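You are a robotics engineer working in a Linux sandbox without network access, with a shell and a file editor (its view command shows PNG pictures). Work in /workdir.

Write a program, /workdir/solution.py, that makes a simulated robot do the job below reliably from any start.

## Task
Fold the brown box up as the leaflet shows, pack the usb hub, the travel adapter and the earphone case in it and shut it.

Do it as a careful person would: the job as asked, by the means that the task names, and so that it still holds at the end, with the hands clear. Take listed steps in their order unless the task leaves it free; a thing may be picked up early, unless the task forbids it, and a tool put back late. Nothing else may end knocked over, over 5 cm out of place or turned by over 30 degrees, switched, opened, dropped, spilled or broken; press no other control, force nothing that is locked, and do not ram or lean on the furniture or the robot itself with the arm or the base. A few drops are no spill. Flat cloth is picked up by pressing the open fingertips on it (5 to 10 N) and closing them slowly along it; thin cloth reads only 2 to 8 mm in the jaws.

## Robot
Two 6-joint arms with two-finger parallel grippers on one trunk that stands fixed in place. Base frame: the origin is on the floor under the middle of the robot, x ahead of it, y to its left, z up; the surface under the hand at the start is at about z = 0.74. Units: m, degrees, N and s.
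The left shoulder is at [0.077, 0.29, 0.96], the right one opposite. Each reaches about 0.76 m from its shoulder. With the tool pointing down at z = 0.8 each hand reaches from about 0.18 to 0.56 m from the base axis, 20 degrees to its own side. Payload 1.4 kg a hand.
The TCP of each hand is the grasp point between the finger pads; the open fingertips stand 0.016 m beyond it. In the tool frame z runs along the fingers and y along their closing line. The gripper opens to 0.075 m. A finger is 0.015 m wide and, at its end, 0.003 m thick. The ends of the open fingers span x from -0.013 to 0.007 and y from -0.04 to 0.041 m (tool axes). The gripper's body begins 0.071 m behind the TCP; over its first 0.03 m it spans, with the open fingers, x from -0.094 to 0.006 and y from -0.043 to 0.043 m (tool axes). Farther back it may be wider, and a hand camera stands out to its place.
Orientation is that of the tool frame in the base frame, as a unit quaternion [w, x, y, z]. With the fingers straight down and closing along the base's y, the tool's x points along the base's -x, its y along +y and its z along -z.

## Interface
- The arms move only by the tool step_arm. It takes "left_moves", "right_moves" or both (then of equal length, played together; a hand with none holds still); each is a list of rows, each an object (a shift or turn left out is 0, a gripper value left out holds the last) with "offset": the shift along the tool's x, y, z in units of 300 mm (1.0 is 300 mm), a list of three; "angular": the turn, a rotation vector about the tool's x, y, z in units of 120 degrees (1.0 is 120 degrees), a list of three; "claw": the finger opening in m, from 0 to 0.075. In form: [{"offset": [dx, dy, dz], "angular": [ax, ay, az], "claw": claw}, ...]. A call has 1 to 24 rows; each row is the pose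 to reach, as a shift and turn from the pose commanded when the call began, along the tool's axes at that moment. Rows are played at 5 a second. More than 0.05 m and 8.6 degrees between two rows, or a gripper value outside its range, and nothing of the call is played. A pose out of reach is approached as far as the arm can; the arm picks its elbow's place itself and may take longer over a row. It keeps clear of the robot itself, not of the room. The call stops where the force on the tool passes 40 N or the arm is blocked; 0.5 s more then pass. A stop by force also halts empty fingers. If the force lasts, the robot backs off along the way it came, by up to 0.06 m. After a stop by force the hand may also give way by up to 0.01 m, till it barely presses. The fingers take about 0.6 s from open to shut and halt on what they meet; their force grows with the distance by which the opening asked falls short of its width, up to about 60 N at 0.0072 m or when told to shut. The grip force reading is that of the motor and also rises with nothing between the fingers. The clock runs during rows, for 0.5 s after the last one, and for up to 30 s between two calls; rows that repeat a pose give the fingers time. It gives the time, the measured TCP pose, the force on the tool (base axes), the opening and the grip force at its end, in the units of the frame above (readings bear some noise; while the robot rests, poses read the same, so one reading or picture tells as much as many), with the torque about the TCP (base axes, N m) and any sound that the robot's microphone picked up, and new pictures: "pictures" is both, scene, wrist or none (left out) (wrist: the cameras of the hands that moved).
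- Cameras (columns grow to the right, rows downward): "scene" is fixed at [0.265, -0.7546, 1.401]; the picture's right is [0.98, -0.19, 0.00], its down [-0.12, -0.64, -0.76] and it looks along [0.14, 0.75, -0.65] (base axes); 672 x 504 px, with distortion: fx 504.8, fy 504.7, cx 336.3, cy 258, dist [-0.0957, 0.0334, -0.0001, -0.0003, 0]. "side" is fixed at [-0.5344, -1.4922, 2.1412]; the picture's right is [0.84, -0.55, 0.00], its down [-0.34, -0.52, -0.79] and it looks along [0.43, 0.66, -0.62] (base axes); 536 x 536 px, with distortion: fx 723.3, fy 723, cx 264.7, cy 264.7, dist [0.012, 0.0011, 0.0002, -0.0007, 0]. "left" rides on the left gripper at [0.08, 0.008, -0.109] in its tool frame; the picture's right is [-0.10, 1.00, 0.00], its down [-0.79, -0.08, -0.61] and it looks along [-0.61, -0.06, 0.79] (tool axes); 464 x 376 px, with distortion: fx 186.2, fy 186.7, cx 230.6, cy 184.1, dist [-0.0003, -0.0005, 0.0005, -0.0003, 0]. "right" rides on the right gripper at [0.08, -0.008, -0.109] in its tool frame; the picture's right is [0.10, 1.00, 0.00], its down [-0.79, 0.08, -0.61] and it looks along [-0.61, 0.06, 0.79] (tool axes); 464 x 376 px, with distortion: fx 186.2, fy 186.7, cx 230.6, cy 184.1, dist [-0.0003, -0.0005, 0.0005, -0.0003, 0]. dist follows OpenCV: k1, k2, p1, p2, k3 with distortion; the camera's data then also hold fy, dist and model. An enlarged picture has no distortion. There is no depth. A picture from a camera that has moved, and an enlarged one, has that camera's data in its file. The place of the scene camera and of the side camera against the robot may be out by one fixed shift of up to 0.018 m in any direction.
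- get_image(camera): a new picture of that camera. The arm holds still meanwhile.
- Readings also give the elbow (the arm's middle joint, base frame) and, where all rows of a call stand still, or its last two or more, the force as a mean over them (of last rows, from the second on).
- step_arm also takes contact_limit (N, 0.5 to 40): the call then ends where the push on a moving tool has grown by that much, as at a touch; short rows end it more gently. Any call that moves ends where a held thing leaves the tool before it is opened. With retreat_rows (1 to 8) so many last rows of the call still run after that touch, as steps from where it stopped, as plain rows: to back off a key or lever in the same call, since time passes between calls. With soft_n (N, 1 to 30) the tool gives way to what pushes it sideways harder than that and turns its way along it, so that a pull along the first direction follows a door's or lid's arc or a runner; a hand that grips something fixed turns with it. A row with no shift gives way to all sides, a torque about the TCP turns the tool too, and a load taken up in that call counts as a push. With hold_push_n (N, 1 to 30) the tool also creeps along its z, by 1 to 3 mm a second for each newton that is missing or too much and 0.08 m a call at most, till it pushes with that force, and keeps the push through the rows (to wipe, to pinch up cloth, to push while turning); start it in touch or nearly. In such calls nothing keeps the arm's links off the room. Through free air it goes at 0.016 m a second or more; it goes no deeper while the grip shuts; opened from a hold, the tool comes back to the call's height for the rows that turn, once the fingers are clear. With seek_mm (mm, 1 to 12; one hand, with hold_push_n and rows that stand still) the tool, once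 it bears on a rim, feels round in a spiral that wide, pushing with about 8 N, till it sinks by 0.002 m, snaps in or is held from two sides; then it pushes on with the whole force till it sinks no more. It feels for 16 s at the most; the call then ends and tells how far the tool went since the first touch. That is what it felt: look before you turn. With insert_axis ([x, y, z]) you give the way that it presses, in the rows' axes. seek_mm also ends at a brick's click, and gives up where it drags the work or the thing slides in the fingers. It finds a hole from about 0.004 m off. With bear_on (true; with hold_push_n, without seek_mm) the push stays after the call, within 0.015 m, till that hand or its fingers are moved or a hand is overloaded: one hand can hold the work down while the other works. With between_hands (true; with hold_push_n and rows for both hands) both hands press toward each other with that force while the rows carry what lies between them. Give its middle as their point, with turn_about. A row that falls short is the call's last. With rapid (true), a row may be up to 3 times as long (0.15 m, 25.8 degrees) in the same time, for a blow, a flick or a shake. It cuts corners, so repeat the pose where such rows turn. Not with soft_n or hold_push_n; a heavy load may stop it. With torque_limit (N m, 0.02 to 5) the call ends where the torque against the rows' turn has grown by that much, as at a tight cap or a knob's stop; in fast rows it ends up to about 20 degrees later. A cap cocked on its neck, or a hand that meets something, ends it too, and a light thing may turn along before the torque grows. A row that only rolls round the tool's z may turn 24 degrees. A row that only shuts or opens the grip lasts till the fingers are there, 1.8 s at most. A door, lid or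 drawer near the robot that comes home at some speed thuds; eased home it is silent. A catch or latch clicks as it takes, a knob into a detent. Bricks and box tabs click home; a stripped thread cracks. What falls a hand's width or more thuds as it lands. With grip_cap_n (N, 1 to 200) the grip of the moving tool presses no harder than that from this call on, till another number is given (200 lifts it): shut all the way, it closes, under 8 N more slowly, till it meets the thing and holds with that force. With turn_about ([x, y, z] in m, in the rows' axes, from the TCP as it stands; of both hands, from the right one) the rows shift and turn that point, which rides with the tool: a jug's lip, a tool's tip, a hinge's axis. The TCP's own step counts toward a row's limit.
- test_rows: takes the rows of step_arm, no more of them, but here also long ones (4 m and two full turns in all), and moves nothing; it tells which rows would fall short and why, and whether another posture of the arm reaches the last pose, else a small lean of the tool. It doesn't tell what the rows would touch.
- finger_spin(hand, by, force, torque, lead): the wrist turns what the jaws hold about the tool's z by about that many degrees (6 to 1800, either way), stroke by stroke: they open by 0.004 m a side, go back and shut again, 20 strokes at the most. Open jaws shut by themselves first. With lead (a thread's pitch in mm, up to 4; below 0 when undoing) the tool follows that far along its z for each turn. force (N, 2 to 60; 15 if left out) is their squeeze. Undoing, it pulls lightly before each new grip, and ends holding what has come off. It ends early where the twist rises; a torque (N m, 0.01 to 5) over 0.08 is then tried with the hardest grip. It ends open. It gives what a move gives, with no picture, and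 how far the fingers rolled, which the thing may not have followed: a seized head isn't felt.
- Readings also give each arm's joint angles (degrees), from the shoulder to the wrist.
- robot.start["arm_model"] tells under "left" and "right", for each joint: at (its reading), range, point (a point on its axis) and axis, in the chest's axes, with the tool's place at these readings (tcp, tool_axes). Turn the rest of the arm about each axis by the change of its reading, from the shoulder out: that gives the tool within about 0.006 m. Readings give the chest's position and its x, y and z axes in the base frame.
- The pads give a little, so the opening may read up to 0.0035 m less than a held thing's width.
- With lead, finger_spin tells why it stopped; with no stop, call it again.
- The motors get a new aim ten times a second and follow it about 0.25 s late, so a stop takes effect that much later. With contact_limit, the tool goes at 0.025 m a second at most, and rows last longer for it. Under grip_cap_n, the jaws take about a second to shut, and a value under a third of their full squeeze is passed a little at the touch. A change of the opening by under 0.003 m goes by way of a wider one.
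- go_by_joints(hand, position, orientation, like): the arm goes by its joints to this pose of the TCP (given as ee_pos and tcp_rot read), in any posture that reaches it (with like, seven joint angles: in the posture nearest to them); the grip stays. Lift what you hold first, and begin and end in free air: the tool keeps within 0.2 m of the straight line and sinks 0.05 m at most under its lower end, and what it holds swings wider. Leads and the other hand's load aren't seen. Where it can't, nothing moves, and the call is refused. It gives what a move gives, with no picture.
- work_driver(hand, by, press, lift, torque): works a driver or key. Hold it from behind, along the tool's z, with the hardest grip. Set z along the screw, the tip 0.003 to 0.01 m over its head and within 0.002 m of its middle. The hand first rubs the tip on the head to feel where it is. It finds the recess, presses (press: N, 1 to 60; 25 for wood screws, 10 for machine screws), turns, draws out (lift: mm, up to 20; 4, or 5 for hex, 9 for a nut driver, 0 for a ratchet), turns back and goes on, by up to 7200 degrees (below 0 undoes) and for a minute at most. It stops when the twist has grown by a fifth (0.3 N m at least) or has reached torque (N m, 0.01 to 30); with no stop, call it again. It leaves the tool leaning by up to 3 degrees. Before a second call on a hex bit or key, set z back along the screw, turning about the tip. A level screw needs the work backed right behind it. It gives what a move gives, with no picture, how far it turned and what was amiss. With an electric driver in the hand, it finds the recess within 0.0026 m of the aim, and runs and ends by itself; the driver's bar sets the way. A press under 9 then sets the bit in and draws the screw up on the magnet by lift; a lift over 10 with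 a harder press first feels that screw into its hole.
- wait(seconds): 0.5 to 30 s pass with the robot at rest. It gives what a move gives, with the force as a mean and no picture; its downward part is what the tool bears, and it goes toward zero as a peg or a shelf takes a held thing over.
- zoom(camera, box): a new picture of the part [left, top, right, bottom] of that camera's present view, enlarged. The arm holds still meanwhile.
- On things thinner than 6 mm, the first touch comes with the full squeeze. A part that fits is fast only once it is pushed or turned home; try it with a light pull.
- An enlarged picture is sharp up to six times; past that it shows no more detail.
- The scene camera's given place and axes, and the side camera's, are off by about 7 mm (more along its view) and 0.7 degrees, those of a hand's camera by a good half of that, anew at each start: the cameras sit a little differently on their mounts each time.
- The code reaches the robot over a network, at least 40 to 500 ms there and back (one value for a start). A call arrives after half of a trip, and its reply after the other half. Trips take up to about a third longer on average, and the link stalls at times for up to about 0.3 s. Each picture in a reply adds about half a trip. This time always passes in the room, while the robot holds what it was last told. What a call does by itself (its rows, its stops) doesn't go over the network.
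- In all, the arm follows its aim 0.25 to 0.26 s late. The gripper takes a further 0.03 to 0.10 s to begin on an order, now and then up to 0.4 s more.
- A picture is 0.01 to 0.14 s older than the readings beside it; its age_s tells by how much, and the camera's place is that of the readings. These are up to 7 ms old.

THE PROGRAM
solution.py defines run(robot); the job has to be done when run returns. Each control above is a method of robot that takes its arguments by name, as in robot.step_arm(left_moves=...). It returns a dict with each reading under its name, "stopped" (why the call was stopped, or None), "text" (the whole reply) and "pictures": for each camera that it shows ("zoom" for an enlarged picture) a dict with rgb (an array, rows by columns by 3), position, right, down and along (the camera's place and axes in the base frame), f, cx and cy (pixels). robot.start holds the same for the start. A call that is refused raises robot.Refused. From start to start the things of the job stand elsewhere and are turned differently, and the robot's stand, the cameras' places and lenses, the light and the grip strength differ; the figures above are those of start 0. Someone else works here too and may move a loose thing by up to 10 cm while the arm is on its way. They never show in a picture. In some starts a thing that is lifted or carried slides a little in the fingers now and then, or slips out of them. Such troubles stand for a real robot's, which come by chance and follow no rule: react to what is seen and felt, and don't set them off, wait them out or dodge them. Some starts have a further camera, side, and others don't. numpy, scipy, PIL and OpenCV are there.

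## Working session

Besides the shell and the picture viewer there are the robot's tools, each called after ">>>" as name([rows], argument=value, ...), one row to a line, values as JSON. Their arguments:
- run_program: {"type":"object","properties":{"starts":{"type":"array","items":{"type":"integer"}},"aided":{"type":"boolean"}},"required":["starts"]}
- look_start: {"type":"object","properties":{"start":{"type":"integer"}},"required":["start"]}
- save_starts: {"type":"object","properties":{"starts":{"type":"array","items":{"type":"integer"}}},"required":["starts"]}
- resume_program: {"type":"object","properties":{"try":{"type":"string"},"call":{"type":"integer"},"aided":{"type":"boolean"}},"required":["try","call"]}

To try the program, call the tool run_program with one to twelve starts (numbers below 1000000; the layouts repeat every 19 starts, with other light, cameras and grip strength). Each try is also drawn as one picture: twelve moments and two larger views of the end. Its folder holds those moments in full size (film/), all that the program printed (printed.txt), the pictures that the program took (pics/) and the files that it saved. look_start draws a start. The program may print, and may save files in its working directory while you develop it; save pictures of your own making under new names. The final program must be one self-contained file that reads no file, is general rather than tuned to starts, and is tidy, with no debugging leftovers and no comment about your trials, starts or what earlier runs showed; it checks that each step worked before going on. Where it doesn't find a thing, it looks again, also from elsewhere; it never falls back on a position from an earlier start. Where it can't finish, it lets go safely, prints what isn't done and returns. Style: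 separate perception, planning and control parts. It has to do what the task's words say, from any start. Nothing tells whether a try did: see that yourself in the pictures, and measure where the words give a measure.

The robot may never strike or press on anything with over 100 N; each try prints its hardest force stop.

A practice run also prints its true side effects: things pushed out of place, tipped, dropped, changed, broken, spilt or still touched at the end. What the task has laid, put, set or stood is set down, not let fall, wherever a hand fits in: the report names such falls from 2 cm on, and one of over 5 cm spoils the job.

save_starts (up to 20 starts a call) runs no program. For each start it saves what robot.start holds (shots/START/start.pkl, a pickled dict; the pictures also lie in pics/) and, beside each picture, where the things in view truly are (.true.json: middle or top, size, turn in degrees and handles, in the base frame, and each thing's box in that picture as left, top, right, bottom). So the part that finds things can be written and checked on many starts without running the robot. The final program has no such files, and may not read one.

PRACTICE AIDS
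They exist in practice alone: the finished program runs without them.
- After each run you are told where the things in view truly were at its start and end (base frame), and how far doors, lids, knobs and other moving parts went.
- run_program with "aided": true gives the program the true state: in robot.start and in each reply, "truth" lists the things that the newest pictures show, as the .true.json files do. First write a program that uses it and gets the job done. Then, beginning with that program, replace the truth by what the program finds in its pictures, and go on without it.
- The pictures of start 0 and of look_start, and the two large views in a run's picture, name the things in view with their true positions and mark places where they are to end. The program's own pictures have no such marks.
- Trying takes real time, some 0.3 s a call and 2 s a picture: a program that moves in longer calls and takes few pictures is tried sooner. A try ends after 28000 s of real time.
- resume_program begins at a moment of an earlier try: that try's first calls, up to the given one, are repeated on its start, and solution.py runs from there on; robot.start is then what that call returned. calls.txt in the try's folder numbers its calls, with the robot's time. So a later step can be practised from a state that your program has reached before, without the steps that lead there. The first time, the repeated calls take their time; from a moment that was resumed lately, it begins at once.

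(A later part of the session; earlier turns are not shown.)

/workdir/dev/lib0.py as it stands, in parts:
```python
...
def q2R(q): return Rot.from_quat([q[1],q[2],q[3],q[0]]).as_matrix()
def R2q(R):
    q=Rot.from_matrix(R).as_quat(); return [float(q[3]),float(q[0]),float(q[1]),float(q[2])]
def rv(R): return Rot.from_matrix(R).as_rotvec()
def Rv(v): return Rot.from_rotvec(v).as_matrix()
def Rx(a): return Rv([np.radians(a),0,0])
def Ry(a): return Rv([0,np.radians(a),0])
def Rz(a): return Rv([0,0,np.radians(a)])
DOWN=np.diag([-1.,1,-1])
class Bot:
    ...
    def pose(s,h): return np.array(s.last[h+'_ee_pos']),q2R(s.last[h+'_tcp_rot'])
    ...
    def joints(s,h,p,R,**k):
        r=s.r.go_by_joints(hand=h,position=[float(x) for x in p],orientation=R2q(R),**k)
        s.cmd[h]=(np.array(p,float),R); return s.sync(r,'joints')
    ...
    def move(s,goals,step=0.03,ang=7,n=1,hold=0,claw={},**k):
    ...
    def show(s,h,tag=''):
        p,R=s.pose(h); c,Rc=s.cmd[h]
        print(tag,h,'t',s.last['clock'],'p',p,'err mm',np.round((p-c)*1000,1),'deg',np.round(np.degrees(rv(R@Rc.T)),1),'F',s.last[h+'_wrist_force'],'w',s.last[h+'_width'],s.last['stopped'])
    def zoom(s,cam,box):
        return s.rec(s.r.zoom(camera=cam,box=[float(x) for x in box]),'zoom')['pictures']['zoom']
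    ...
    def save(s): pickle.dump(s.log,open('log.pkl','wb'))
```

```bash
cd /workdir/dev; cat > ortho.py <<'EOF'
import pickle, numpy as np, cv2
from lib0 import *
log=pickle.load(open('../runs/004_start1/log.pkl','rb'))
Z=[r['pictures']['zoom'] for t,c,r in log if t=='zoom']
print({k:v for k,v in Z[0].items() if k!='rgb'})
def proj(p,P):
    Q=P-p['position']; z=Q@p['along']
    return np.stack([p['cx']+p['f']*(Q@p['right'])/z,p['cy']+p.get('fy',p['f'])*(Q@p['down'])/z],-1)
c=np.array([0.357,-0.096,0.743]); R=Rz(5)
S=3
X,Y=np.meshgrid(np.arange(-170,170,1/S),np.arange(-380,230,1/S),indexing='ij')
P=np.stack([X,Y,0*X],-1)/1000@R.T+c
out=np.zeros(X.shape+(3,),np.uint8)
for p in Z:
    uv=proj(p,P).astype(np.float32); h,w=p['rgb'].shape[:2]
    m=(uv[...,0]>0)&(uv[...,0]<w-1)&(uv[...,1]>0)&(uv[...,1]<h-1)
    out[m]=cv2.remap(p['rgb'],uv[...,0],uv[...,1],cv2.INTER_CUBIC)[m]
out=np.clip(out*1.6,0,255).astype(np.uint8)
Image.fromarray(out).save('../pics/a.png')
EOF
python3 ortho.py
```

```text
{'position': array([0.2319, 0.1254, 1.8291]), 'right': array([-0.3492, -0.937 ,  0.    ]), 'down': array([-0.9094,  0.3389, -0.2412]), 'along': array([ 0.226 , -0.0842, -0.9705]), 'f': 2276.4, 'cx': 488.9, 'cy': 370.5, 'age_s': 0.089}
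```

View /workdir/pics/a.png

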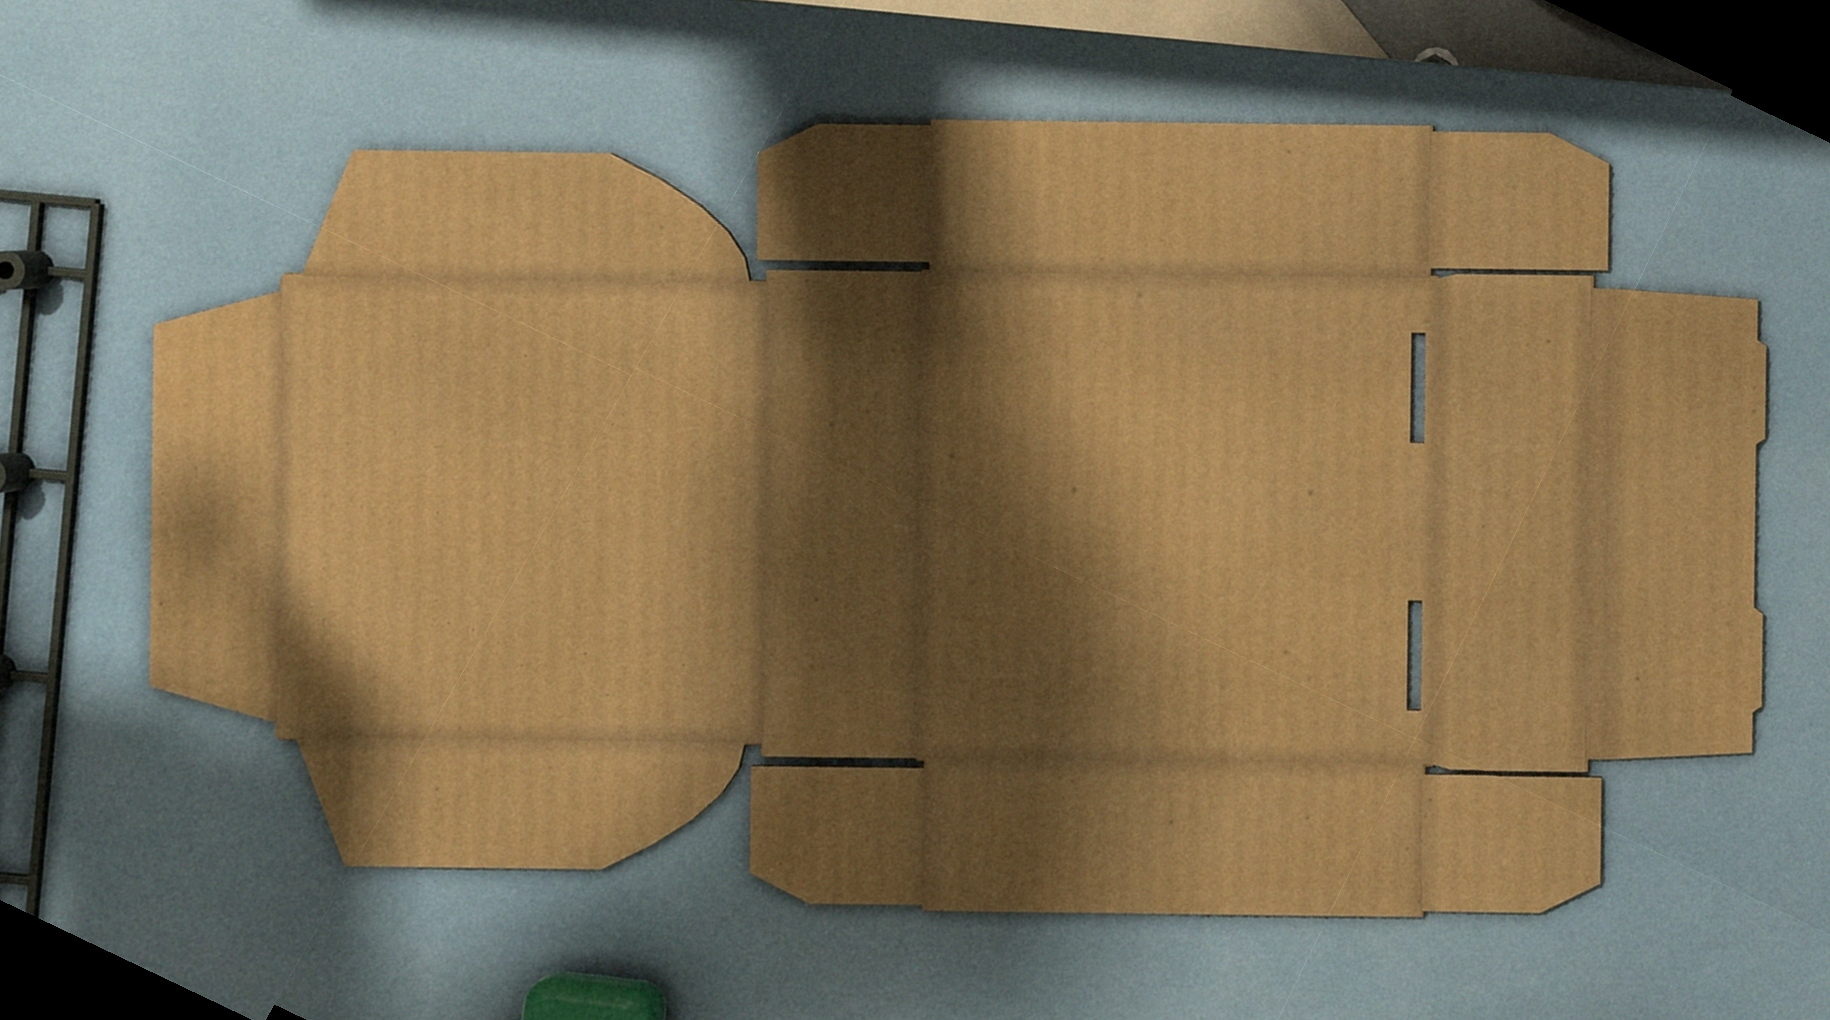

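```bash
cd /workdir/dev; cat > kin.py <<'EOF'
from lib0 import *
IDX=[0,1,3,4,5,6]
class Kin:
    def __init__(s,m,chest=np.array([0,0,0.96])):
        s.q0=np.radians(np.array(m['at'])[IDX]); s.lim=np.radians(np.array(m['range'])[IDX])
        s.pt=np.array(m['point'])[IDX]+chest; a=np.array(m['axis'])[IDX]; s.ax=a/np.linalg.norm(a,axis=1)[:,None]
        s.tcp=np.array(m['tcp'])+chest; u,_,v=np.linalg.svd(np.array(m['tool_axes']).T); s.R0=u@v
    def fk(s,q,jac=False):
        R=np.eye(3); t=np.zeros(3); A=[];P=[]
        for a,p,d in zip(s.ax,s.pt,q-s.q0):
            A.append(R@a); P.append(R@p+t)
            E=Rv(a*d); t=t+R@(p-E@p); R=R@E
        x=R@s.tcp+t; R=R@s.R0
        if not jac: return x,R
        A=np.array(A);P=np.array(P)
        return x,R,np.vstack([np.cross(A,x-P).T,A.T]),P,A
    def ik(s,p,R,q,it=60):
        q=np.array(q,float)
        for i in range(it):
            x,Q,J,_,_=s.fk(q,True); e=np.r_[p-x,rv(R@Q.T)*0.2]
            if np.linalg.norm(e)<1e-6: break
            J[3:]*=0.2
            d=np.linalg.solve(J.T@J+1e-5*np.eye(6),J.T@e); d*=min(1,0.3/np.abs(d).max())
            q=np.clip(q+d,s.lim[:,0],s.lim[:,1])
        return q,np.linalg.norm(e)
EOF
cat > t.py <<'EOF'
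from kin import *
s=pickle.load(open('../shots/1/start.pkl','rb'))
K=Kin(s['arm_model']['left'])
log=pickle.load(open('../runs/005_start1/log.pkl','rb'))
np.set_printoptions(precision=1)
pq=None
for t,c,r in log:
    q=np.radians(np.array(r['left_joint angles'])[IDX]); x,R=K.fk(q)
    qc,e=K.ik(*c['left'],q); qr,_=K.ik(np.array(r['left_ee_pos']),q2R(r['left_tcp_rot']),q)
    print((x-r['left_ee_pos'])*1000,np.degrees(rv(R@q2R(r['left_tcp_rot']).T)),'lag',np.degrees(qc-qr),'dq',np.degrees(qc-pq) if pq is not None else '')
    pq=qc
for i in (0,1,2,3):
  s=pickle.load(open(f'../shots/{i}/start.pkl','rb'))
  for h in ('left','right'):
    K=Kin(s['arm_model'][h]); x,R,J,P,A=K.fk(np.radians([0,0,90,0,90,0]),True); print(i,h,(P*1000).ravel(),x*1000,A.ravel()); 
print(R)
EOF
python3 t.py
```

```text
[-0.1 -0.1  0.2] [-0.  -0.1 -0.1] lag [ 0.3 -1.1  0.4  0.4 -0.9  1.4] dq 
[-0.1 -0.2  0. ] [ 0.1 -0.   0. ] lag [-0.5  1.  -1.5 -0.9 -0.1  2.7] dq [30.9 11.7 -4.8 -6.9  0.  30.9]
[-0.  -0.3  0.5] [-0.1 -0.1 -0.1] lag [ 0.1  1.6 -1.6  2.3  0.1  1.1] dq [ 11.   14.4 -23.2   8.7   0.   11. ]
[-0.4 -0.3 -0.1] [-0.   0.  -0.1] lag [-0.   1.2  0.5 -2.1  0.1  0.4] dq [ -0.    2.    8.1 -10.1  -0.   -0. ]
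[-0.1 -0.5  0.1] [-0.1 -0.  -0.2] lag [-0.   1.5  0.1 -1.9  0.1  0.3] dq [ 0.   3.8  5.1 -8.9  0.   0. ]
[0.3 0.2 0.4] [-0. -0. -0.] lag [-0.  -1.8 -1.2  1.9  0.1  0.5] dq [-0.  -3.8 -5.1  8.9 -0.   0. ]
[0.2 0.2 0.3] [-0.  -0.   0.1] lag [-0.3  1.8 -1.8  2.7 -0.  -1.4] dq [ -3.9  10.8 -19.5   8.7  -0.   -3.9]
[ 0.  -0.   0.2] [-0.   0.1  0. ] lag [ 0.  -2.   0.6 -1.9  0.   0.9] dq [  3.9 -10.8  19.5  -8.7   0.    3.9]
[0.1 0.1 0. ] [-0.1 -0.   0.1] lag [-0.2 -2.1  1.4 -2.  -0.  -1.4] dq [-5.1 -7.3 12.4 -5.1 -0.  -5.1]
[-0.2 -0.5 -0. ] [-0.  0.  0.] lag [-0.   1.8 -1.5  2.2  0.1  1. ] dq [  5.1   7.3 -12.4   5.1   0.    5.1]
[ 0.3 -0.1 -0.1] [-0.1 -0.  -0. ] lag [-0.1  1.5 -1.6  1.2  0.1  0.5] dq [-0.  -0.1 -0.3  0.4 -0.  -0. ]
[ 0.2 -0.2 -0.1] [-0.  0. -0.] lag [-0.1  1.4 -1.5  1.3  0.1  0.5] dq [ 0.  -0.1 -0.3  0.4  0.  -0. ]
[-0.  -0.3 -0.1] [-0.  0. -0.] lag [-0.   1.3 -1.3  1.3  0.1  0.5] dq [ 0.  -0.1 -0.3  0.4  0.  -0. ]
[-0.6 -0.1 -0.1] [-0.1  0.1 -0. ] lag [-0.1  1.1 -1.3  1.3 -0.   0.5] dq [-0.  -0.1 -0.3  0.4 -0.  -0. ]
[ 0.2 -0.4  0. ] [-0.  -0.1 -0. ] lag [-0.   1.1 -1.6  1.3  0.1  0.5] dq [-0.  -0.1 -0.3  0.4 -0.   0. ]
[ 0.1  0.2 -0.1] [ 0.1 -0.1  0.1] lag [ 0.   0.9 -1.6  1.4  0.1  0.6] dq [ 0.  -0.1 -0.3  0.4  0.   0. ]
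[-0.1 -0.1 -0. ] [ 0.1 -0.  -0. ] lag [-0.1  1.4 -1.6  1.4  0.1  0.4] dq [-0.2  0.4 -0.7  0.3 -0.  -0.2]
[ 0.2 -0.2  0.3] [-0.  -0.  -0.1] lag [-0.2  1.7 -1.7  1.4  0.   0.1] dq [-0.2  0.4 -0.7  0.3 -0.  -0.2]
[0.3 0.1 0.2] [-0.  -0.1  0.2] lag [-0.3  1.8 -1.5  1.2  0.   0.1] dq [-0.2  0.4 -0.7  0.3 -0.  -0.2]
[ 0.3 -0.  -0. ] [ 0.1 -0.1 -0.1] lag [-0.4  1.9 -1.6  1.4  0.1 -0.1] dq [-0.2  0.4 -0.7  0.3 -0.  -0.2]
[-0.4  0.4 -0.2] [0.1 0.1 0. ] lag [-0.4  1.8 -1.5  1.3  0.  -0.2] dq [-0.2  0.4 -0.7  0.3 -0.  -0.2]
[0.3 0.2 0.1] [0. 0. 0.] lag [-0.5  1.8 -1.6  1.4  0.  -0.4] dq [-0.2  0.4 -0.7  0.3 -0.  -0.2]
[ 0.4  0.4 -0. ] [ 0.  0. -0.] lag [-0.6  1.5 -1.   1.1  0.  -0.6] dq [-0.2 -0.3  0.6 -0.3 -0.  -0.2]
[-0.1  0.2 -0.2] [ 0.  -0.1 -0. ] lag [-0.5  1.  -0.2  0.6  0.1 -0.8] dq [-0.2 -0.3  0.6 -0.3 -0.  -0.2]
[ 0.1 -0.   0.4] [-0.  -0.1 -0. ] lag [-0.5  0.7  0.4  0.5  0.  -0.9] dq [-0.2 -0.3  0.6 -0.3 -0.  -0.2]
[-0.1  0.3  0.1] [0.1 0.  0.1] lag [-0.4  0.4  0.9  0.3  0.  -0.8] dq [-0.2 -0.3  0.6 -0.2 -0.  -0.2]
[0.  0.4 0. ] [-0.   0.   0.1] lag [-0.6  0.   0.9 -0.  -0.  -0.9] dq [-0.2 -0.3  0.6 -0.2 -0.  -0.2]
[ 0.1 -0.1  0.2] [ 0.1  0.  -0.1] lag [-0.5 -0.1  0.6 -0.   0.  -1. ] dq [-0.2 -0.3  0.6 -0.2 -0.  -0.2]
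[ 0.  -0.4  0. ] [-0.   0.  -0.1] lag [-0.5 -0.2  0.6 -0.1 -0.  -1. ] dq [ 0.  0. -0.  0.  0. -0.]
[ 0.2  0.  -0. ] [ 0.1 -0.  -0.1] lag [-0.1 -2.2  0.9 -2.  -0.2 -1.5] dq [-16.2 -10.3  33.  -22.7  -0.  -16.2]
[ 0.2  0.2 -0.1] [ 0.1 -0.   0. ] lag [0. 0. 0. 0. 0. 0.] dq [ 0.3  6.   1.6 -8.4  0.3  0.7]
[-0.2  0.4 -0.1] [0.1 0.1 0. ] lag [ 0.  0.  0. -0.  0.  0.] dq [ 0. -0. -0.  0.  0. -0.]
[ 0.3 -0.2  0.3] [-0.1 -0.1  0. ] lag [-0.1  0.5 -0.8  0.8 -0.3 -0.6] dq [-0.1  0.6 -1.   1.1 -0.3 -0.6]
[ 0.2  0.5 -0.2] [ 0.1 -0.   0. ] lag [-0.   0.8 -0.8  0.5 -0.2 -0.5] dq [ 0.   0.3  0.1 -0.3  0.   0. ]
[ 0.3  0.5 -0.1] [0. 0. 0.] lag [-0.1  1.1 -0.7  0.3 -0.3 -0.5] dq [-0.   0.3  0.1 -0.3 -0.   0. ]
[0.2 0.5 0. ] [0. 0. 0.] lag [-0.1  1.3 -0.7 -0.  -0.3 -0.5] dq [ 0.   0.3  0.1 -0.3 -0.   0. ]
[0.4 0.3 0.1] [-0.  -0.1  0. ] lag [-0.   1.6 -0.6 -0.4 -0.3 -0.5] dq [ 0.   0.3  0.1 -0.3 -0.   0. ]
[0.4 0.3 0.2] [-0.  -0.1  0. ] lag [-0.   1.9 -0.5 -0.7 -0.3 -0.5] dq [ 0.   0.3  0.  -0.3 -0.   0. ]
[ 0.1  0.7 -0.2] [0. 0. 0.] lag [-0.1  2.1 -0.5 -1.  -0.3 -0.5] dq [ 0.   0.3  0.  -0.3  0.   0. ]
[ 0.1  0.7 -0.1] [0. 0. 0.] lag [-0.1  2.4 -0.4 -1.3 -0.3 -0.5] dq [ 0.   0.3  0.  -0.3 -0.   0. ]
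[0.3 0.2 0. ] [ 0.  -0.1  0.1] lag [-0.1 -1.6 -0.5  1.9 -0.3 -0.4] dq [-0.2 -8.7 -1.   9.7 -0.  -0.2]
0 left [  60.   300.   919.1   80.   300.   960.    80.1  300.  1224.   325.   300.  1284.   398.9  300.  1323.5  434.3  300.  1284. ] [ 565.2  300.1 1240. ] [ 0.  0. -1. -0.  1.  0. -0.  1.  0. -0.  1. -0.  0.  0.  1. -1.  0.  0.]
0 right [  60.  -300.   919.1   80.  -299.9  960.    80.  -300.  1224.   325.  -299.9 1284.   399.  -299.9 1323.5  434.2 -300.  1284. ] [ 565.2 -300.  1240. ] [ 0.  0.  1. -0.  1.  0. -0.  1. -0. -0.  1. -0.  0.  0. -1.  1.  0.  0.]
1 left [  60.   300.   919.1   80.   300.   960.    80.   300.  1224.   325.   299.9 1284.   399.1  300.  1323.6  434.4  300.  1284. ] [ 565.3  300.  1240.1] [ 0.  0. -1. -0.  1.  0. -0.  1. -0. -0.  1. -0. -0. -0.  1. -1. -0. -0.]
1 right [  60.  -300.   919.1   80.  -300.   960.    79.9 -300.  1224.   325.  -300.  1284.   399.  -300.  1323.5  434.3 -300.  1284.1] [ 565.3 -300.  1240.1] [ 0.  0.  1.  0.  1.  0.  0.  1.  0.  0.  1.  0.  0. -0. -1.  1. -0.  0.]
2 left [  60.   300.   919.1   80.   300.   960.    80.   300.  1224.   325.   300.  1284.   398.9  300.  1323.5  434.3  300.  1284. ] [ 565.3  300.  1240. ] [ 0.  0. -1. -0.  1.  0. -0.  1. -0. -0.  1. -0. -0. -0.  1. -1. -0. -0.]
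2 right [  60.  -300.   919.1   80.  -300.   960.    80.  -300.  1224.   325.  -300.  1284.   399.  -300.1 1323.6  434.3 -300.  1284.1] [ 565.3 -300.1 1240.1] [ 0.  0.  1.  0.  1.  0.  0.  1. -0.  0.  1. -0.  0. -0. -1.  1. -0.  0.]
3 left [  60.   300.   919.1   80.   300.   960.    80.   300.  1224.   325.   300.  1284.   399.1  300.  1323.5  434.3  299.9 1284.1] [ 565.3  300.  1240. ] [ 0.  0. -1.  0.  1.  0.  0.  1. -0.  0.  1.  0.  0. -0.  1. -1.  0.  0.]
3 right [  60.  -300.   919.1   80.1 -300.   960.    80.  -299.9 1223.9  325.  -300.  1284.   399.  -300.  1323.6  434.3 -300.  1284. ] [ 565.3 -299.9 1240. ] [ 0.  0.  1.  0.  1.  0.  0.  1.  0.  0.  1.  0. -0. -0. -1.  1. -0.  0.]
[[-0.  0.  1.]
 [-0.  1. -0.]
 [-1. -0. -0.]]
```

```bash
cd /workdir/dev; cat > ../solution.py <<'EOF'
import sys; sys.path.insert(0,'/workdir/dev')
from exp import run
EOF
cat > exp.py <<'EOF'
from kin import *
def proj(p,P):
    Q=P-p['position']; z=Q@p['along']
    return np.stack([p['cx']+p['f']*(Q@p['right'])/z,p['cy']+p.get('fy',p['f'])*(Q@p['down'])/z],-1)
def run(robot):
    b=Bot(robot); A=np.array
    K={h:Kin(robot.start['arm_model'][h]) for h in('left','right')}
    sc=robot.start['pictures']['scene']
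    r=b.move({'left':(A([0.36,0.3,0.97]),DOWN),'right':(A([0.3,-0.3,0.97]),DOWN)})
    p=A([0.47,0.1,1.12]); F=Rz(-25)@Ry(-88)@DOWN
    n=0
    for roll,w in ((0,0.075),(0,0.0),(90,0),(90,0.075),(-90,0.075)):
        R=F@Rz(roll)
        b.joints('left',p,R); b.move({'left':(p,R)},claw={'left':w},hold=4); b.show('left')
        x,Q=b.pose('left'); u,v=proj(sc,x-0.07*Q[:,2]-0.03*Q[:,0])
        b.zoom('scene',[u-120,v-90,u+120,v+90])
        u,v=proj(sc,x-0.03*Q[:,2]-0.03*Q[:,0])
        b.zoom('scene',[u-66,v-50,u+66,v+50])
    b.joints('left',[0.35,0.2,0.93],DOWN); b.joints('right',[0.35,-0.2,0.93],DOWN)
    rng=np.random.default_rng(0)
    q0={h:K[h].ik(*b.cmd[h],np.radians([0,20,90,70,90,0]))[0] for h in K}
    for i in range(60):
        g={}
        for h in K:
            while True:
                q=q0[h]+np.radians(rng.uniform(-1,1,6)*[8,15,15,12,20,30]); x,R=K[h].fk(q)
                if 0.86<x[2]<1.05 and abs(x[1])>0.12 and x[0]>0.28 and x[0]<0.47: break
            g[h]=(x,R)
        b.move(g,step=0.015,ang=4,hold=1)
    b.save()
EOF
```

```text
(no output)
```

>>> run_program(starts=[1])

```text
start 1: the program ran to its end; ended at 204 s after 83 calls; force stops 0; side effects: none; picture: runs/006_start1/film.png
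truly, at the start (base frame, m): brown box middle [0.357, -0.096, 0.741], turned -175.0 degrees; usb hub middle [0.551, 0.055, 0.749], turned 100.0 degrees; brown box inside top [0.357, -0.098, 0.743], turned -175.0 degrees; travel adapter middle [0.583, 0.181, 0.754], turned -69.0 degrees; earphone case middle [0.557, -0.272, 0.752], turned 179.0 degrees; brown box back wall middle [0.366, -0.208, 0.741], turned to -0.0 degrees (shut 90.0, open 0.0); brown box left back ear middle [0.473, -0.199, 0.741], turned to 0.0 degrees (shut 90.0, open 0.0); brown box right back ear middle [0.259, -0.216, 0.741], turned to 0.0 degrees (shut 90.0, open 0.0); brown box lid middle [0.375, -0.314, 0.741], turned to 0.0 degrees (shut 90.0, open 0.0); brown box left side middle [0.464, -0.087, 0.741], turned to -0.0 degrees (shut 90.0, open 0.0); brown box right side middle [0.25, -0.105, 0.741], turned to -0.0 degrees (shut 90.0, open 0.0); brown box left lid wing middle [0.471, -0.31, 0.741], turned to 0.0 degrees (shut 90.0, open 0.0); brown box right lid wing middle [0.278, -0.326, 0.741], turned to 0.0 degrees (shut 90.0, open 0.0); door lever middle [0.089, 0.514, 1.021], turned to -0.0 degrees (shut 0.0, open 40.0); brown box front wall middle [0.348, 0.016, 0.741], turned to -0.0 degrees (shut 90.0, open 0.0); brown box lid flap middle [0.383, -0.417, 0.741], turned to 0.0 degrees (shut 90.0, open 0.0)
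truly, at the end (base frame, m): brown box middle [0.357, -0.096, 0.741], turned -175.0 degrees; usb hub middle [0.551, 0.055, 0.749], turned 100.0 degrees; brown box inside top [0.357, -0.098, 0.743], turned -175.0 degrees; travel adapter middle [0.583, 0.181, 0.754], turned -69.0 degrees; earphone case middle [0.557, -0.272, 0.752], turned 179.0 degrees; brown box back wall middle [0.366, -0.208, 0.741], turned to -0.0 degrees (shut 90.0, open 0.0); brown box right back ear middle [0.259, -0.216, 0.741], turned to 0.0 degrees (shut 90.0, open 0.0); brown box inner wall middle [0.343, 0.073, 0.741], turned to 0.0 degrees (shut 90.0, open 0.0); brown box right side middle [0.25, -0.105, 0.741], turned to -0.0 degrees (shut 90.0, open 0.0); brown box wall top middle [0.345, 0.045, 0.741], turned to -0.0 degrees (shut 90.0, open 0.0); brown box left back ear middle [0.473, -0.199, 0.741], turned to 0.0 degrees (shut 90.0, open 0.0); brown box lid middle [0.375, -0.314, 0.741], turned to 0.0 degrees (shut 90.0, open 0.0); brown box left side middle [0.464, -0.087, 0.741], turned to -0.0 degrees (shut 90.0, open 0.0); brown box right lid wing middle [0.278, -0.326, 0.741], turned to 0.0 degrees (shut 90.0, open 0.0); brown box front wall middle [0.348, 0.016, 0.741], turned to -0.0 degrees (shut 90.0, open 0.0); brown box left lid wing middle [0.471, -0.31, 0.741], turned to 0.0 degrees (shut 90.0, open 0.0)
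truly, parts that move: brown box back wall turns from 90 (shut) to 0 (open) degrees: -0 at the start, -0 to -0 on the way, -0 at the end; brown box left back ear turns from 90 (shut) to 0 (open) degrees: 0 at the start, 0 to 0 on the way, 0 at the end; brown box right back ear turns from 90 (shut) to 0 (open) degrees: 0 at the start, 0 to 0 on the way, 0 at the end; brown box lid turns from 90 (shut) to 0 (open) degrees: 0 at the start, 0 to 0 on the way, 0 at the end; brown box left side turns from 90 (shut) to 0 (open) degrees: -0 at the start, -0 to -0 on the way, -0 at the end; brown box right side turns from 90 (shut) to 0 (open) degrees: -0 at the start, -0 to -0 on the way, -0 at the end; brown box left lid wing turns from 90 (shut) to 0 (open) degrees: 0 at the start, 0 to 0 on the way, 0 at the end; brown box right lid wing turns from 90 (shut) to 0 (open) degrees: 0 at the start, 0 to 0 on the way, 0 at the end
 left t 5.3 p [0.471  0.0957 1.1162] err mm [ 1.  -4.3 -3.8] deg [ 0.1  1.6 -1. ] F [1.7, -0.9, 0.6] w 0.075 None
 left t 9.0 p [0.4709 0.0958 1.116 ] err mm [ 0.9 -4.2 -4. ] deg [-0.1  1.3 -1.1] F [1.4, -1.4, 0.6] w 0.0 None
 left t 12.8 p [0.4696 0.0996 1.1283] err mm [-0.4 -0.4  8.3] deg [-0.9 -0.1 -0.9] F [-0.3, 0.0, 1.3] w 0.0 None
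 left t 16.4 p [0.4696 0.1001 1.1278] err mm [-0.4  0.1  7.8] deg [-0.8 -0.2 -0.6] F [0.5, 0.3, 0.7] w 0.0745 None
 left t 20.7 p [0.4723 0.0986 1.1236] err mm [ 2.3 -1.4  3.6] deg [ 0.8 -0.5  0.7] F [-1.1, -0.8, -0.1] w 0.0745 None
```

```bash
cd /workdir/dev; cat > t.py <<'EOF'
from kin import *
import cv2
log=pickle.load(open('../runs/006_start1/log.pkl','rb'))
from exp import proj
Z=[];last=None
for t,c,r in log:
    if t=='zoom':
        p=r['pictures']['zoom']; im=np.clip((p['rgb']/255.)**0.6*255,0,255).astype(np.uint8).copy()
        x=np.array(last['left_ee_pos']); R=q2R(last['left_tcp_rot'])
        for k,col in enumerate([(255,0,0),(0,255,0),(0,0,255)]):
            a=proj(p,x);b=proj(p,x+0.02*R[:,k]); cv2.line(im,tuple(a.astype(int)),tuple(b.astype(int)),col,1)
        Z.append(im[:500,:660])
    else: last=r
Image.fromarray(np.vstack([np.hstack([Z[0],Z[1],Z[3]]),np.hstack([Z[4],Z[7],Z[8]])])).save('../pics/a.png')
s=pickle.load(open('../shots/1/start.pkl','rb'))
np.set_printoptions(precision=2)
for h in('left','right'):
    K=Kin(s['arm_model'][h]); D=[];pq=None
    for t,c,r in log[-60:]:
        q=np.radians(np.array(r[h+'_joint angles'])[IDX]); qc,e=K.ik(*c[h],q)
        if pq is not None: D.append(np.degrees(np.r_[qc-q,qc-pq,q]))
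        pq=qc
    D=np.array(D)
    for j in range(6):
        for sg in(1,-1):
            m=D[:,6+j]*sg>5; print(h,j,sg,m.sum(),D[m,j].mean().round(2),D[m,j].std().round(2),np.sort(D[m,j])[[0,-1]])
EOF
python3 t.py
```

```text
left 0 1 13 0.44 0.13 [0.21 0.67]
left 0 -1 13 -0.44 0.11 [-0.63 -0.27]
left 1 1 19 1.15 0.17 [0.72 1.42]
left 1 -1 22 -1.54 0.22 [-1.85 -1.05]
left 2 1 20 0.94 0.22 [0.61 1.31]
left 2 -1 21 -1.14 0.24 [-1.45 -0.52]
left 3 1 17 1.11 0.19 [0.75 1.42]
left 3 -1 20 -1.25 0.21 [-1.62 -0.87]
left 4 1 19 1.24 0.12 [1.02 1.46]
left 4 -1 20 -1.07 0.21 [-1.29 -0.26]
left 5 1 23 0.96 0.17 [0.59 1.27]
left 5 -1 27 -0.94 0.15 [-1.27 -0.71]
right 0 1 15 0.45 0.12 [0.25 0.77]
right 0 -1 12 -0.56 0.1 [-0.74 -0.36]
right 1 1 17 1.17 0.14 [0.85 1.42]
right 1 -1 15 -1.53 0.15 [-1.87 -1.22]
right 2 1 18 0.91 0.29 [0.32 1.43]
right 2 -1 24 -0.97 0.5 [-1.89  0.63]
right 3 1 24 1.21 0.18 [0.94 1.62]
right 3 -1 23 -1.38 0.24 [-1.76 -0.85]
right 4 1 20 1.2 0.12 [0.97 1.41]
right 4 -1 23 -1.11 0.3 [-1.48  0.12]
right 5 1 26 0.78 0.14 [0.4  1.04]
right 5 -1 23 -0.77 0.17 [-1.07 -0.43]
```

View /workdir/pics/a.png

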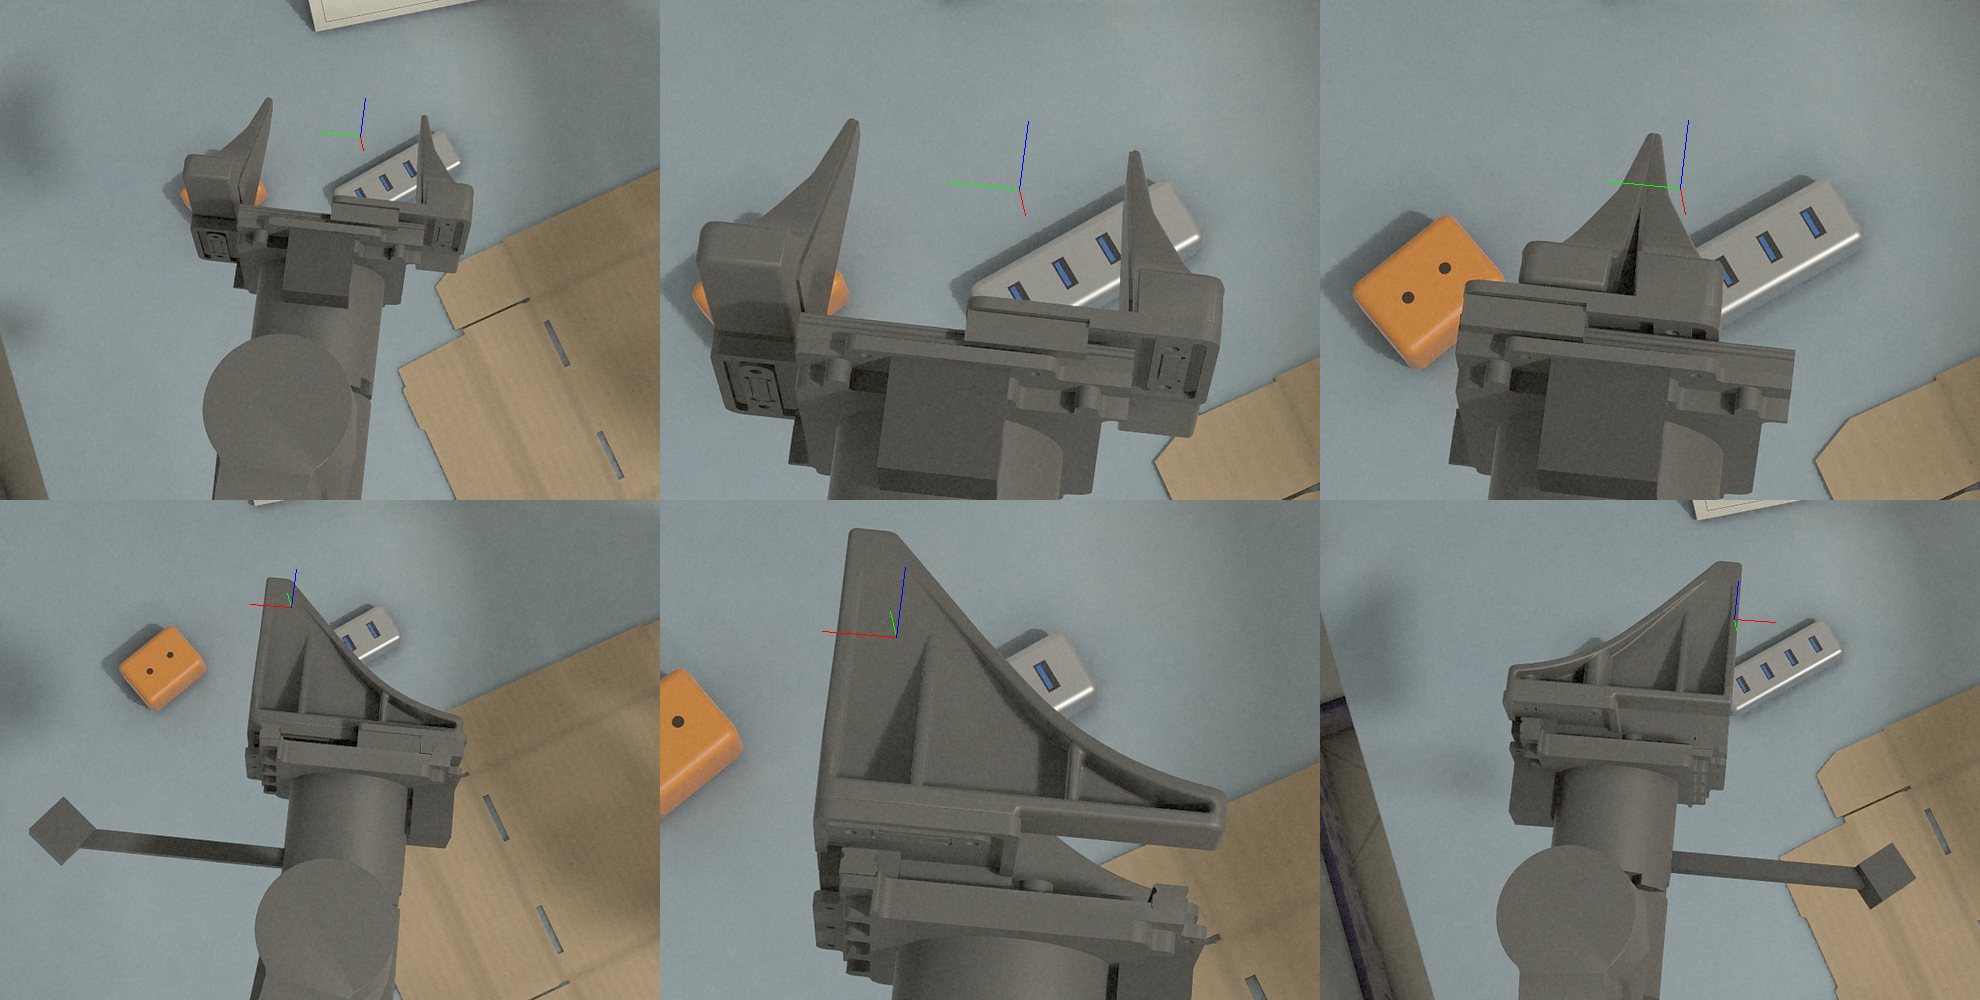

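```bash
cd /workdir/dev; cat > ctl.py <<'EOF'
from kin import *
A=np.array
HANDS=('left','right')
LAGP=np.radians([0.45,1.25,0.95,1.2,1.2,0.87]); LAGN=np.radians([0.5,1.55,1.1,1.3,1.1,0.87])
def proj(p,P):
    Q=P-p['position']; z=Q@p['along']
    return np.stack([p['cx']+p['f']*(Q@p['right'])/z,p['cy']+p.get('fy',p['f'])*(Q@p['down'])/z],-1)
class Ctl:
    def __init__(s,robot,model=None):
        s.r=robot; s.last=robot.start; s.log=[]
        s.K={h:Kin((model or robot.start['arm_model'])[h]) for h in HANDS}
        s.qc={h:s.q(h) for h in HANDS}; s.qg={h:s.q(h) for h in HANDS}
    def pose(s,h): return A(s.last[h+'_ee_pos']),q2R(s.last[h+'_tcp_rot'])
    def q(s,h):
        q=np.radians(A(s.last[h+'_joint angles'])[IDX])
        return s.K[h].ik(*s.pose(h),q)[0]
    def rec(s,r,tag):
        if 'left_ee_pos' in r: s.last=r
        s.log.append((tag,{h:(s.qc[h].copy(),s.qg[h].copy()) for h in HANDS},r)); return r
    def sync(s,r,tag):
        s.last=r
        if r['stopped']:
            print('STOP',r['stopped'])
            for h in HANDS:
                if h in r['stopped'] or 'hand)' not in r['stopped']: s.qc[h]=s.q(h); s.qg[h]=s.q(h)
        for l in r['text'].split('\n'):
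            if not l.startswith(('left_','right_','chest','clock','left joints','right joints','stop')): print('  MSG',l)
        return s.rec(r,tag)
    def anchor(s,h):
        q=s.q(h); p,R=s.K[h].fk(q)
        r=s.r.go_by_joints(hand=h,position=p.tolist(),orientation=R2q(R)); s.qc[h]=q; s.qg[h]=q
        return s.sync(r,'anchor')
    def comp(s,h,Q,free=True):
        qa=s.q(h) if free else s.qg[h].copy(); qc=s.qc[h].copy(); out=[]
        for k,q in enumerate(Q):
            e=q-qa; mv=np.abs(e)>np.radians(0.12)
            lag=np.where(e>0,LAGP,-LAGN)
            if k==0: out.append(np.where(mv,qa+0.9*lag,qc))
            qc=np.where(mv,q+lag,qc); qa=np.where(mv,q,qa); out.append(qc)
        return out
    def play(s,Q,claw={},hold=1,free=True,**k):
        C={h:s.comp(h,Q[h],free) for h in Q}
        n=max(len(c) for c in C.values())+hold
        for h in C: C[h]+= [C[h][-1]]*(n-len(C[h]))
        seq=[{h:s.qc[h] for h in C}]
        for i in range(n):
            m=1
            for h in C:
                p0,R0=s.K[h].fk(seq[-1][h]); p1,R1=s.K[h].fk(C[h][i])
                m=max(m,int(np.ceil(np.linalg.norm(p1-p0)/0.045)),int(np.ceil(np.degrees(np.linalg.norm(rv(R0.T@R1)))/8)))
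            a=seq[-1]
            for j in range(1,m+1): seq.append({h:a[h]+(C[h][i]-a[h])*j/m for h in C})
        seq=seq[1:]
        for h in Q: s.qg[h]=Q[h][-1]
        for i in range(0,len(seq),24):
            a={}
            for h in C:
                p0,R0=s.K[h].fk(s.qc[h]); rows=[]
                for st in seq[i:i+24]:
                    p,R=s.K[h].fk(st[h])
                    row={'offset':(R0.T@(p-p0)/0.3).tolist(),'angular':(np.degrees(rv(R0.T@R))/120).tolist()}
                    if h in claw: row['claw']=claw[h]
                    rows.append(row)
                a[h+'_moves']=rows
            kk=dict(k)
            if i+24<len(seq): kk.pop('pictures',None)
            r=s.r.step_arm(**a,**kk)
            for h in C: s.qc[h]=seq[i:i+24][-1][h]
            s.sync(r,'move')
            if r['stopped']: break
        return r
    def jmove(s,G,step=5,**k):
        n=max(1,max(int(np.ceil(np.abs(G[h]-s.qg[h]).max()/np.radians(step))) for h in G))
        return s.play({h:[s.qg[h]+(G[h]-s.qg[h])*(i+1)/n for i in range(n)] for h in G},**k)
    def line(s,G,step=0.02,ang=5,**k):
        P={h:s.K[h].fk(s.qg[h]) for h in G}; n=1
        for h,(p,R) in G.items():
            n=max(n,int(np.ceil(np.linalg.norm(p-P[h][0])/step)),int(np.ceil(np.degrees(np.linalg.norm(rv(P[h][1].T@R)))/ang)))
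        Q={}
        for h,(p,R) in G.items():
            q=s.qg[h]; Q[h]=[]; p0,R0=P[h]
            for i in range(1,n+1):
                q,e=s.K[h].ik(p0+(A(p)-p0)*i/n,R0@Rv(rv(R0.T@R)*i/n),q); Q[h].append(q)
                if e>1e-3: print('IK',h,i,e)
        return s.play(Q,**k)
    def show(s,h,tag=''):
        p,R=s.pose(h); c,Rc=s.K[h].fk(s.qg[h])
        print(tag,h,'t',s.last['clock'],'p',p,'err mm',np.round((p-c)*1000,1),'q',np.round(np.degrees(s.q(h)-s.qg[h]),1),'F',s.last[h+'_wrist_force'],'w',s.last[h+'_width'])
    def zoom(s,cam,box): return s.rec(s.r.zoom(camera=cam,box=[float(x) for x in box]),'zoom')['pictures']['zoom']
    def img(s,cam): return s.rec(s.r.get_image(camera=cam),'img')['pictures'][cam]
    def save(s): pickle.dump(s.log,open('log.pkl','wb'))
EOF
cat > exp.py <<'EOF'
from ctl import *
def run(robot):
    b=Ctl(robot); rng=np.random.default_rng(1)
    t=[x for x in robot.start['truth'] if x['name']=='brown box'][0]; c=A(t['centre']); RB=Rz(t['yaw']-180)
    for h in HANDS: b.anchor(h)
    park={'left':(A([0.33,0.33,0.97]),DOWN),'right':(A([0.33,-0.4,0.97]),DOWN)}
    b.line(park)
    for h in HANDS:
        sg=1 if h=='left' else -1
        for i in range(16):
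            while True:
                p=c+RB@A([rng.uniform(-.1,.08),rng.uniform(-.05,.17) if sg>0 else rng.uniform(-.25,.05),rng.uniform(.07,.15)])
                R=Rx(rng.uniform(-30,30))@Ry(rng.uniform(-30,25))@Rz(rng.uniform(-100,100))@DOWN
                if p[0]<0.27: continue
                q,e=b.K[h].ik(p,R,np.radians([0,20,90,70,90,0]))
                if e<1e-4 and (q-b.K[h].lim[:,0]).min()>0.1 and (b.K[h].lim[:,1]-q).min()>0.1 and (p+R@[-0.1,0,-0.05])[2]>0.78 and (p+R@[0.1,0,-0.11])[0]>0.2: break
            b.jmove({h:q},hold=2,pictures='wrist',claw={h:0.075 if i%4 else 0.0}); b.show(h)
        b.line({h:(b.K[h].fk(b.qg[h])[0]+[0,0,0.05],DOWN)}); b.line({h:park[h]})
    b.save()
EOF
```

```text
(no output)
```

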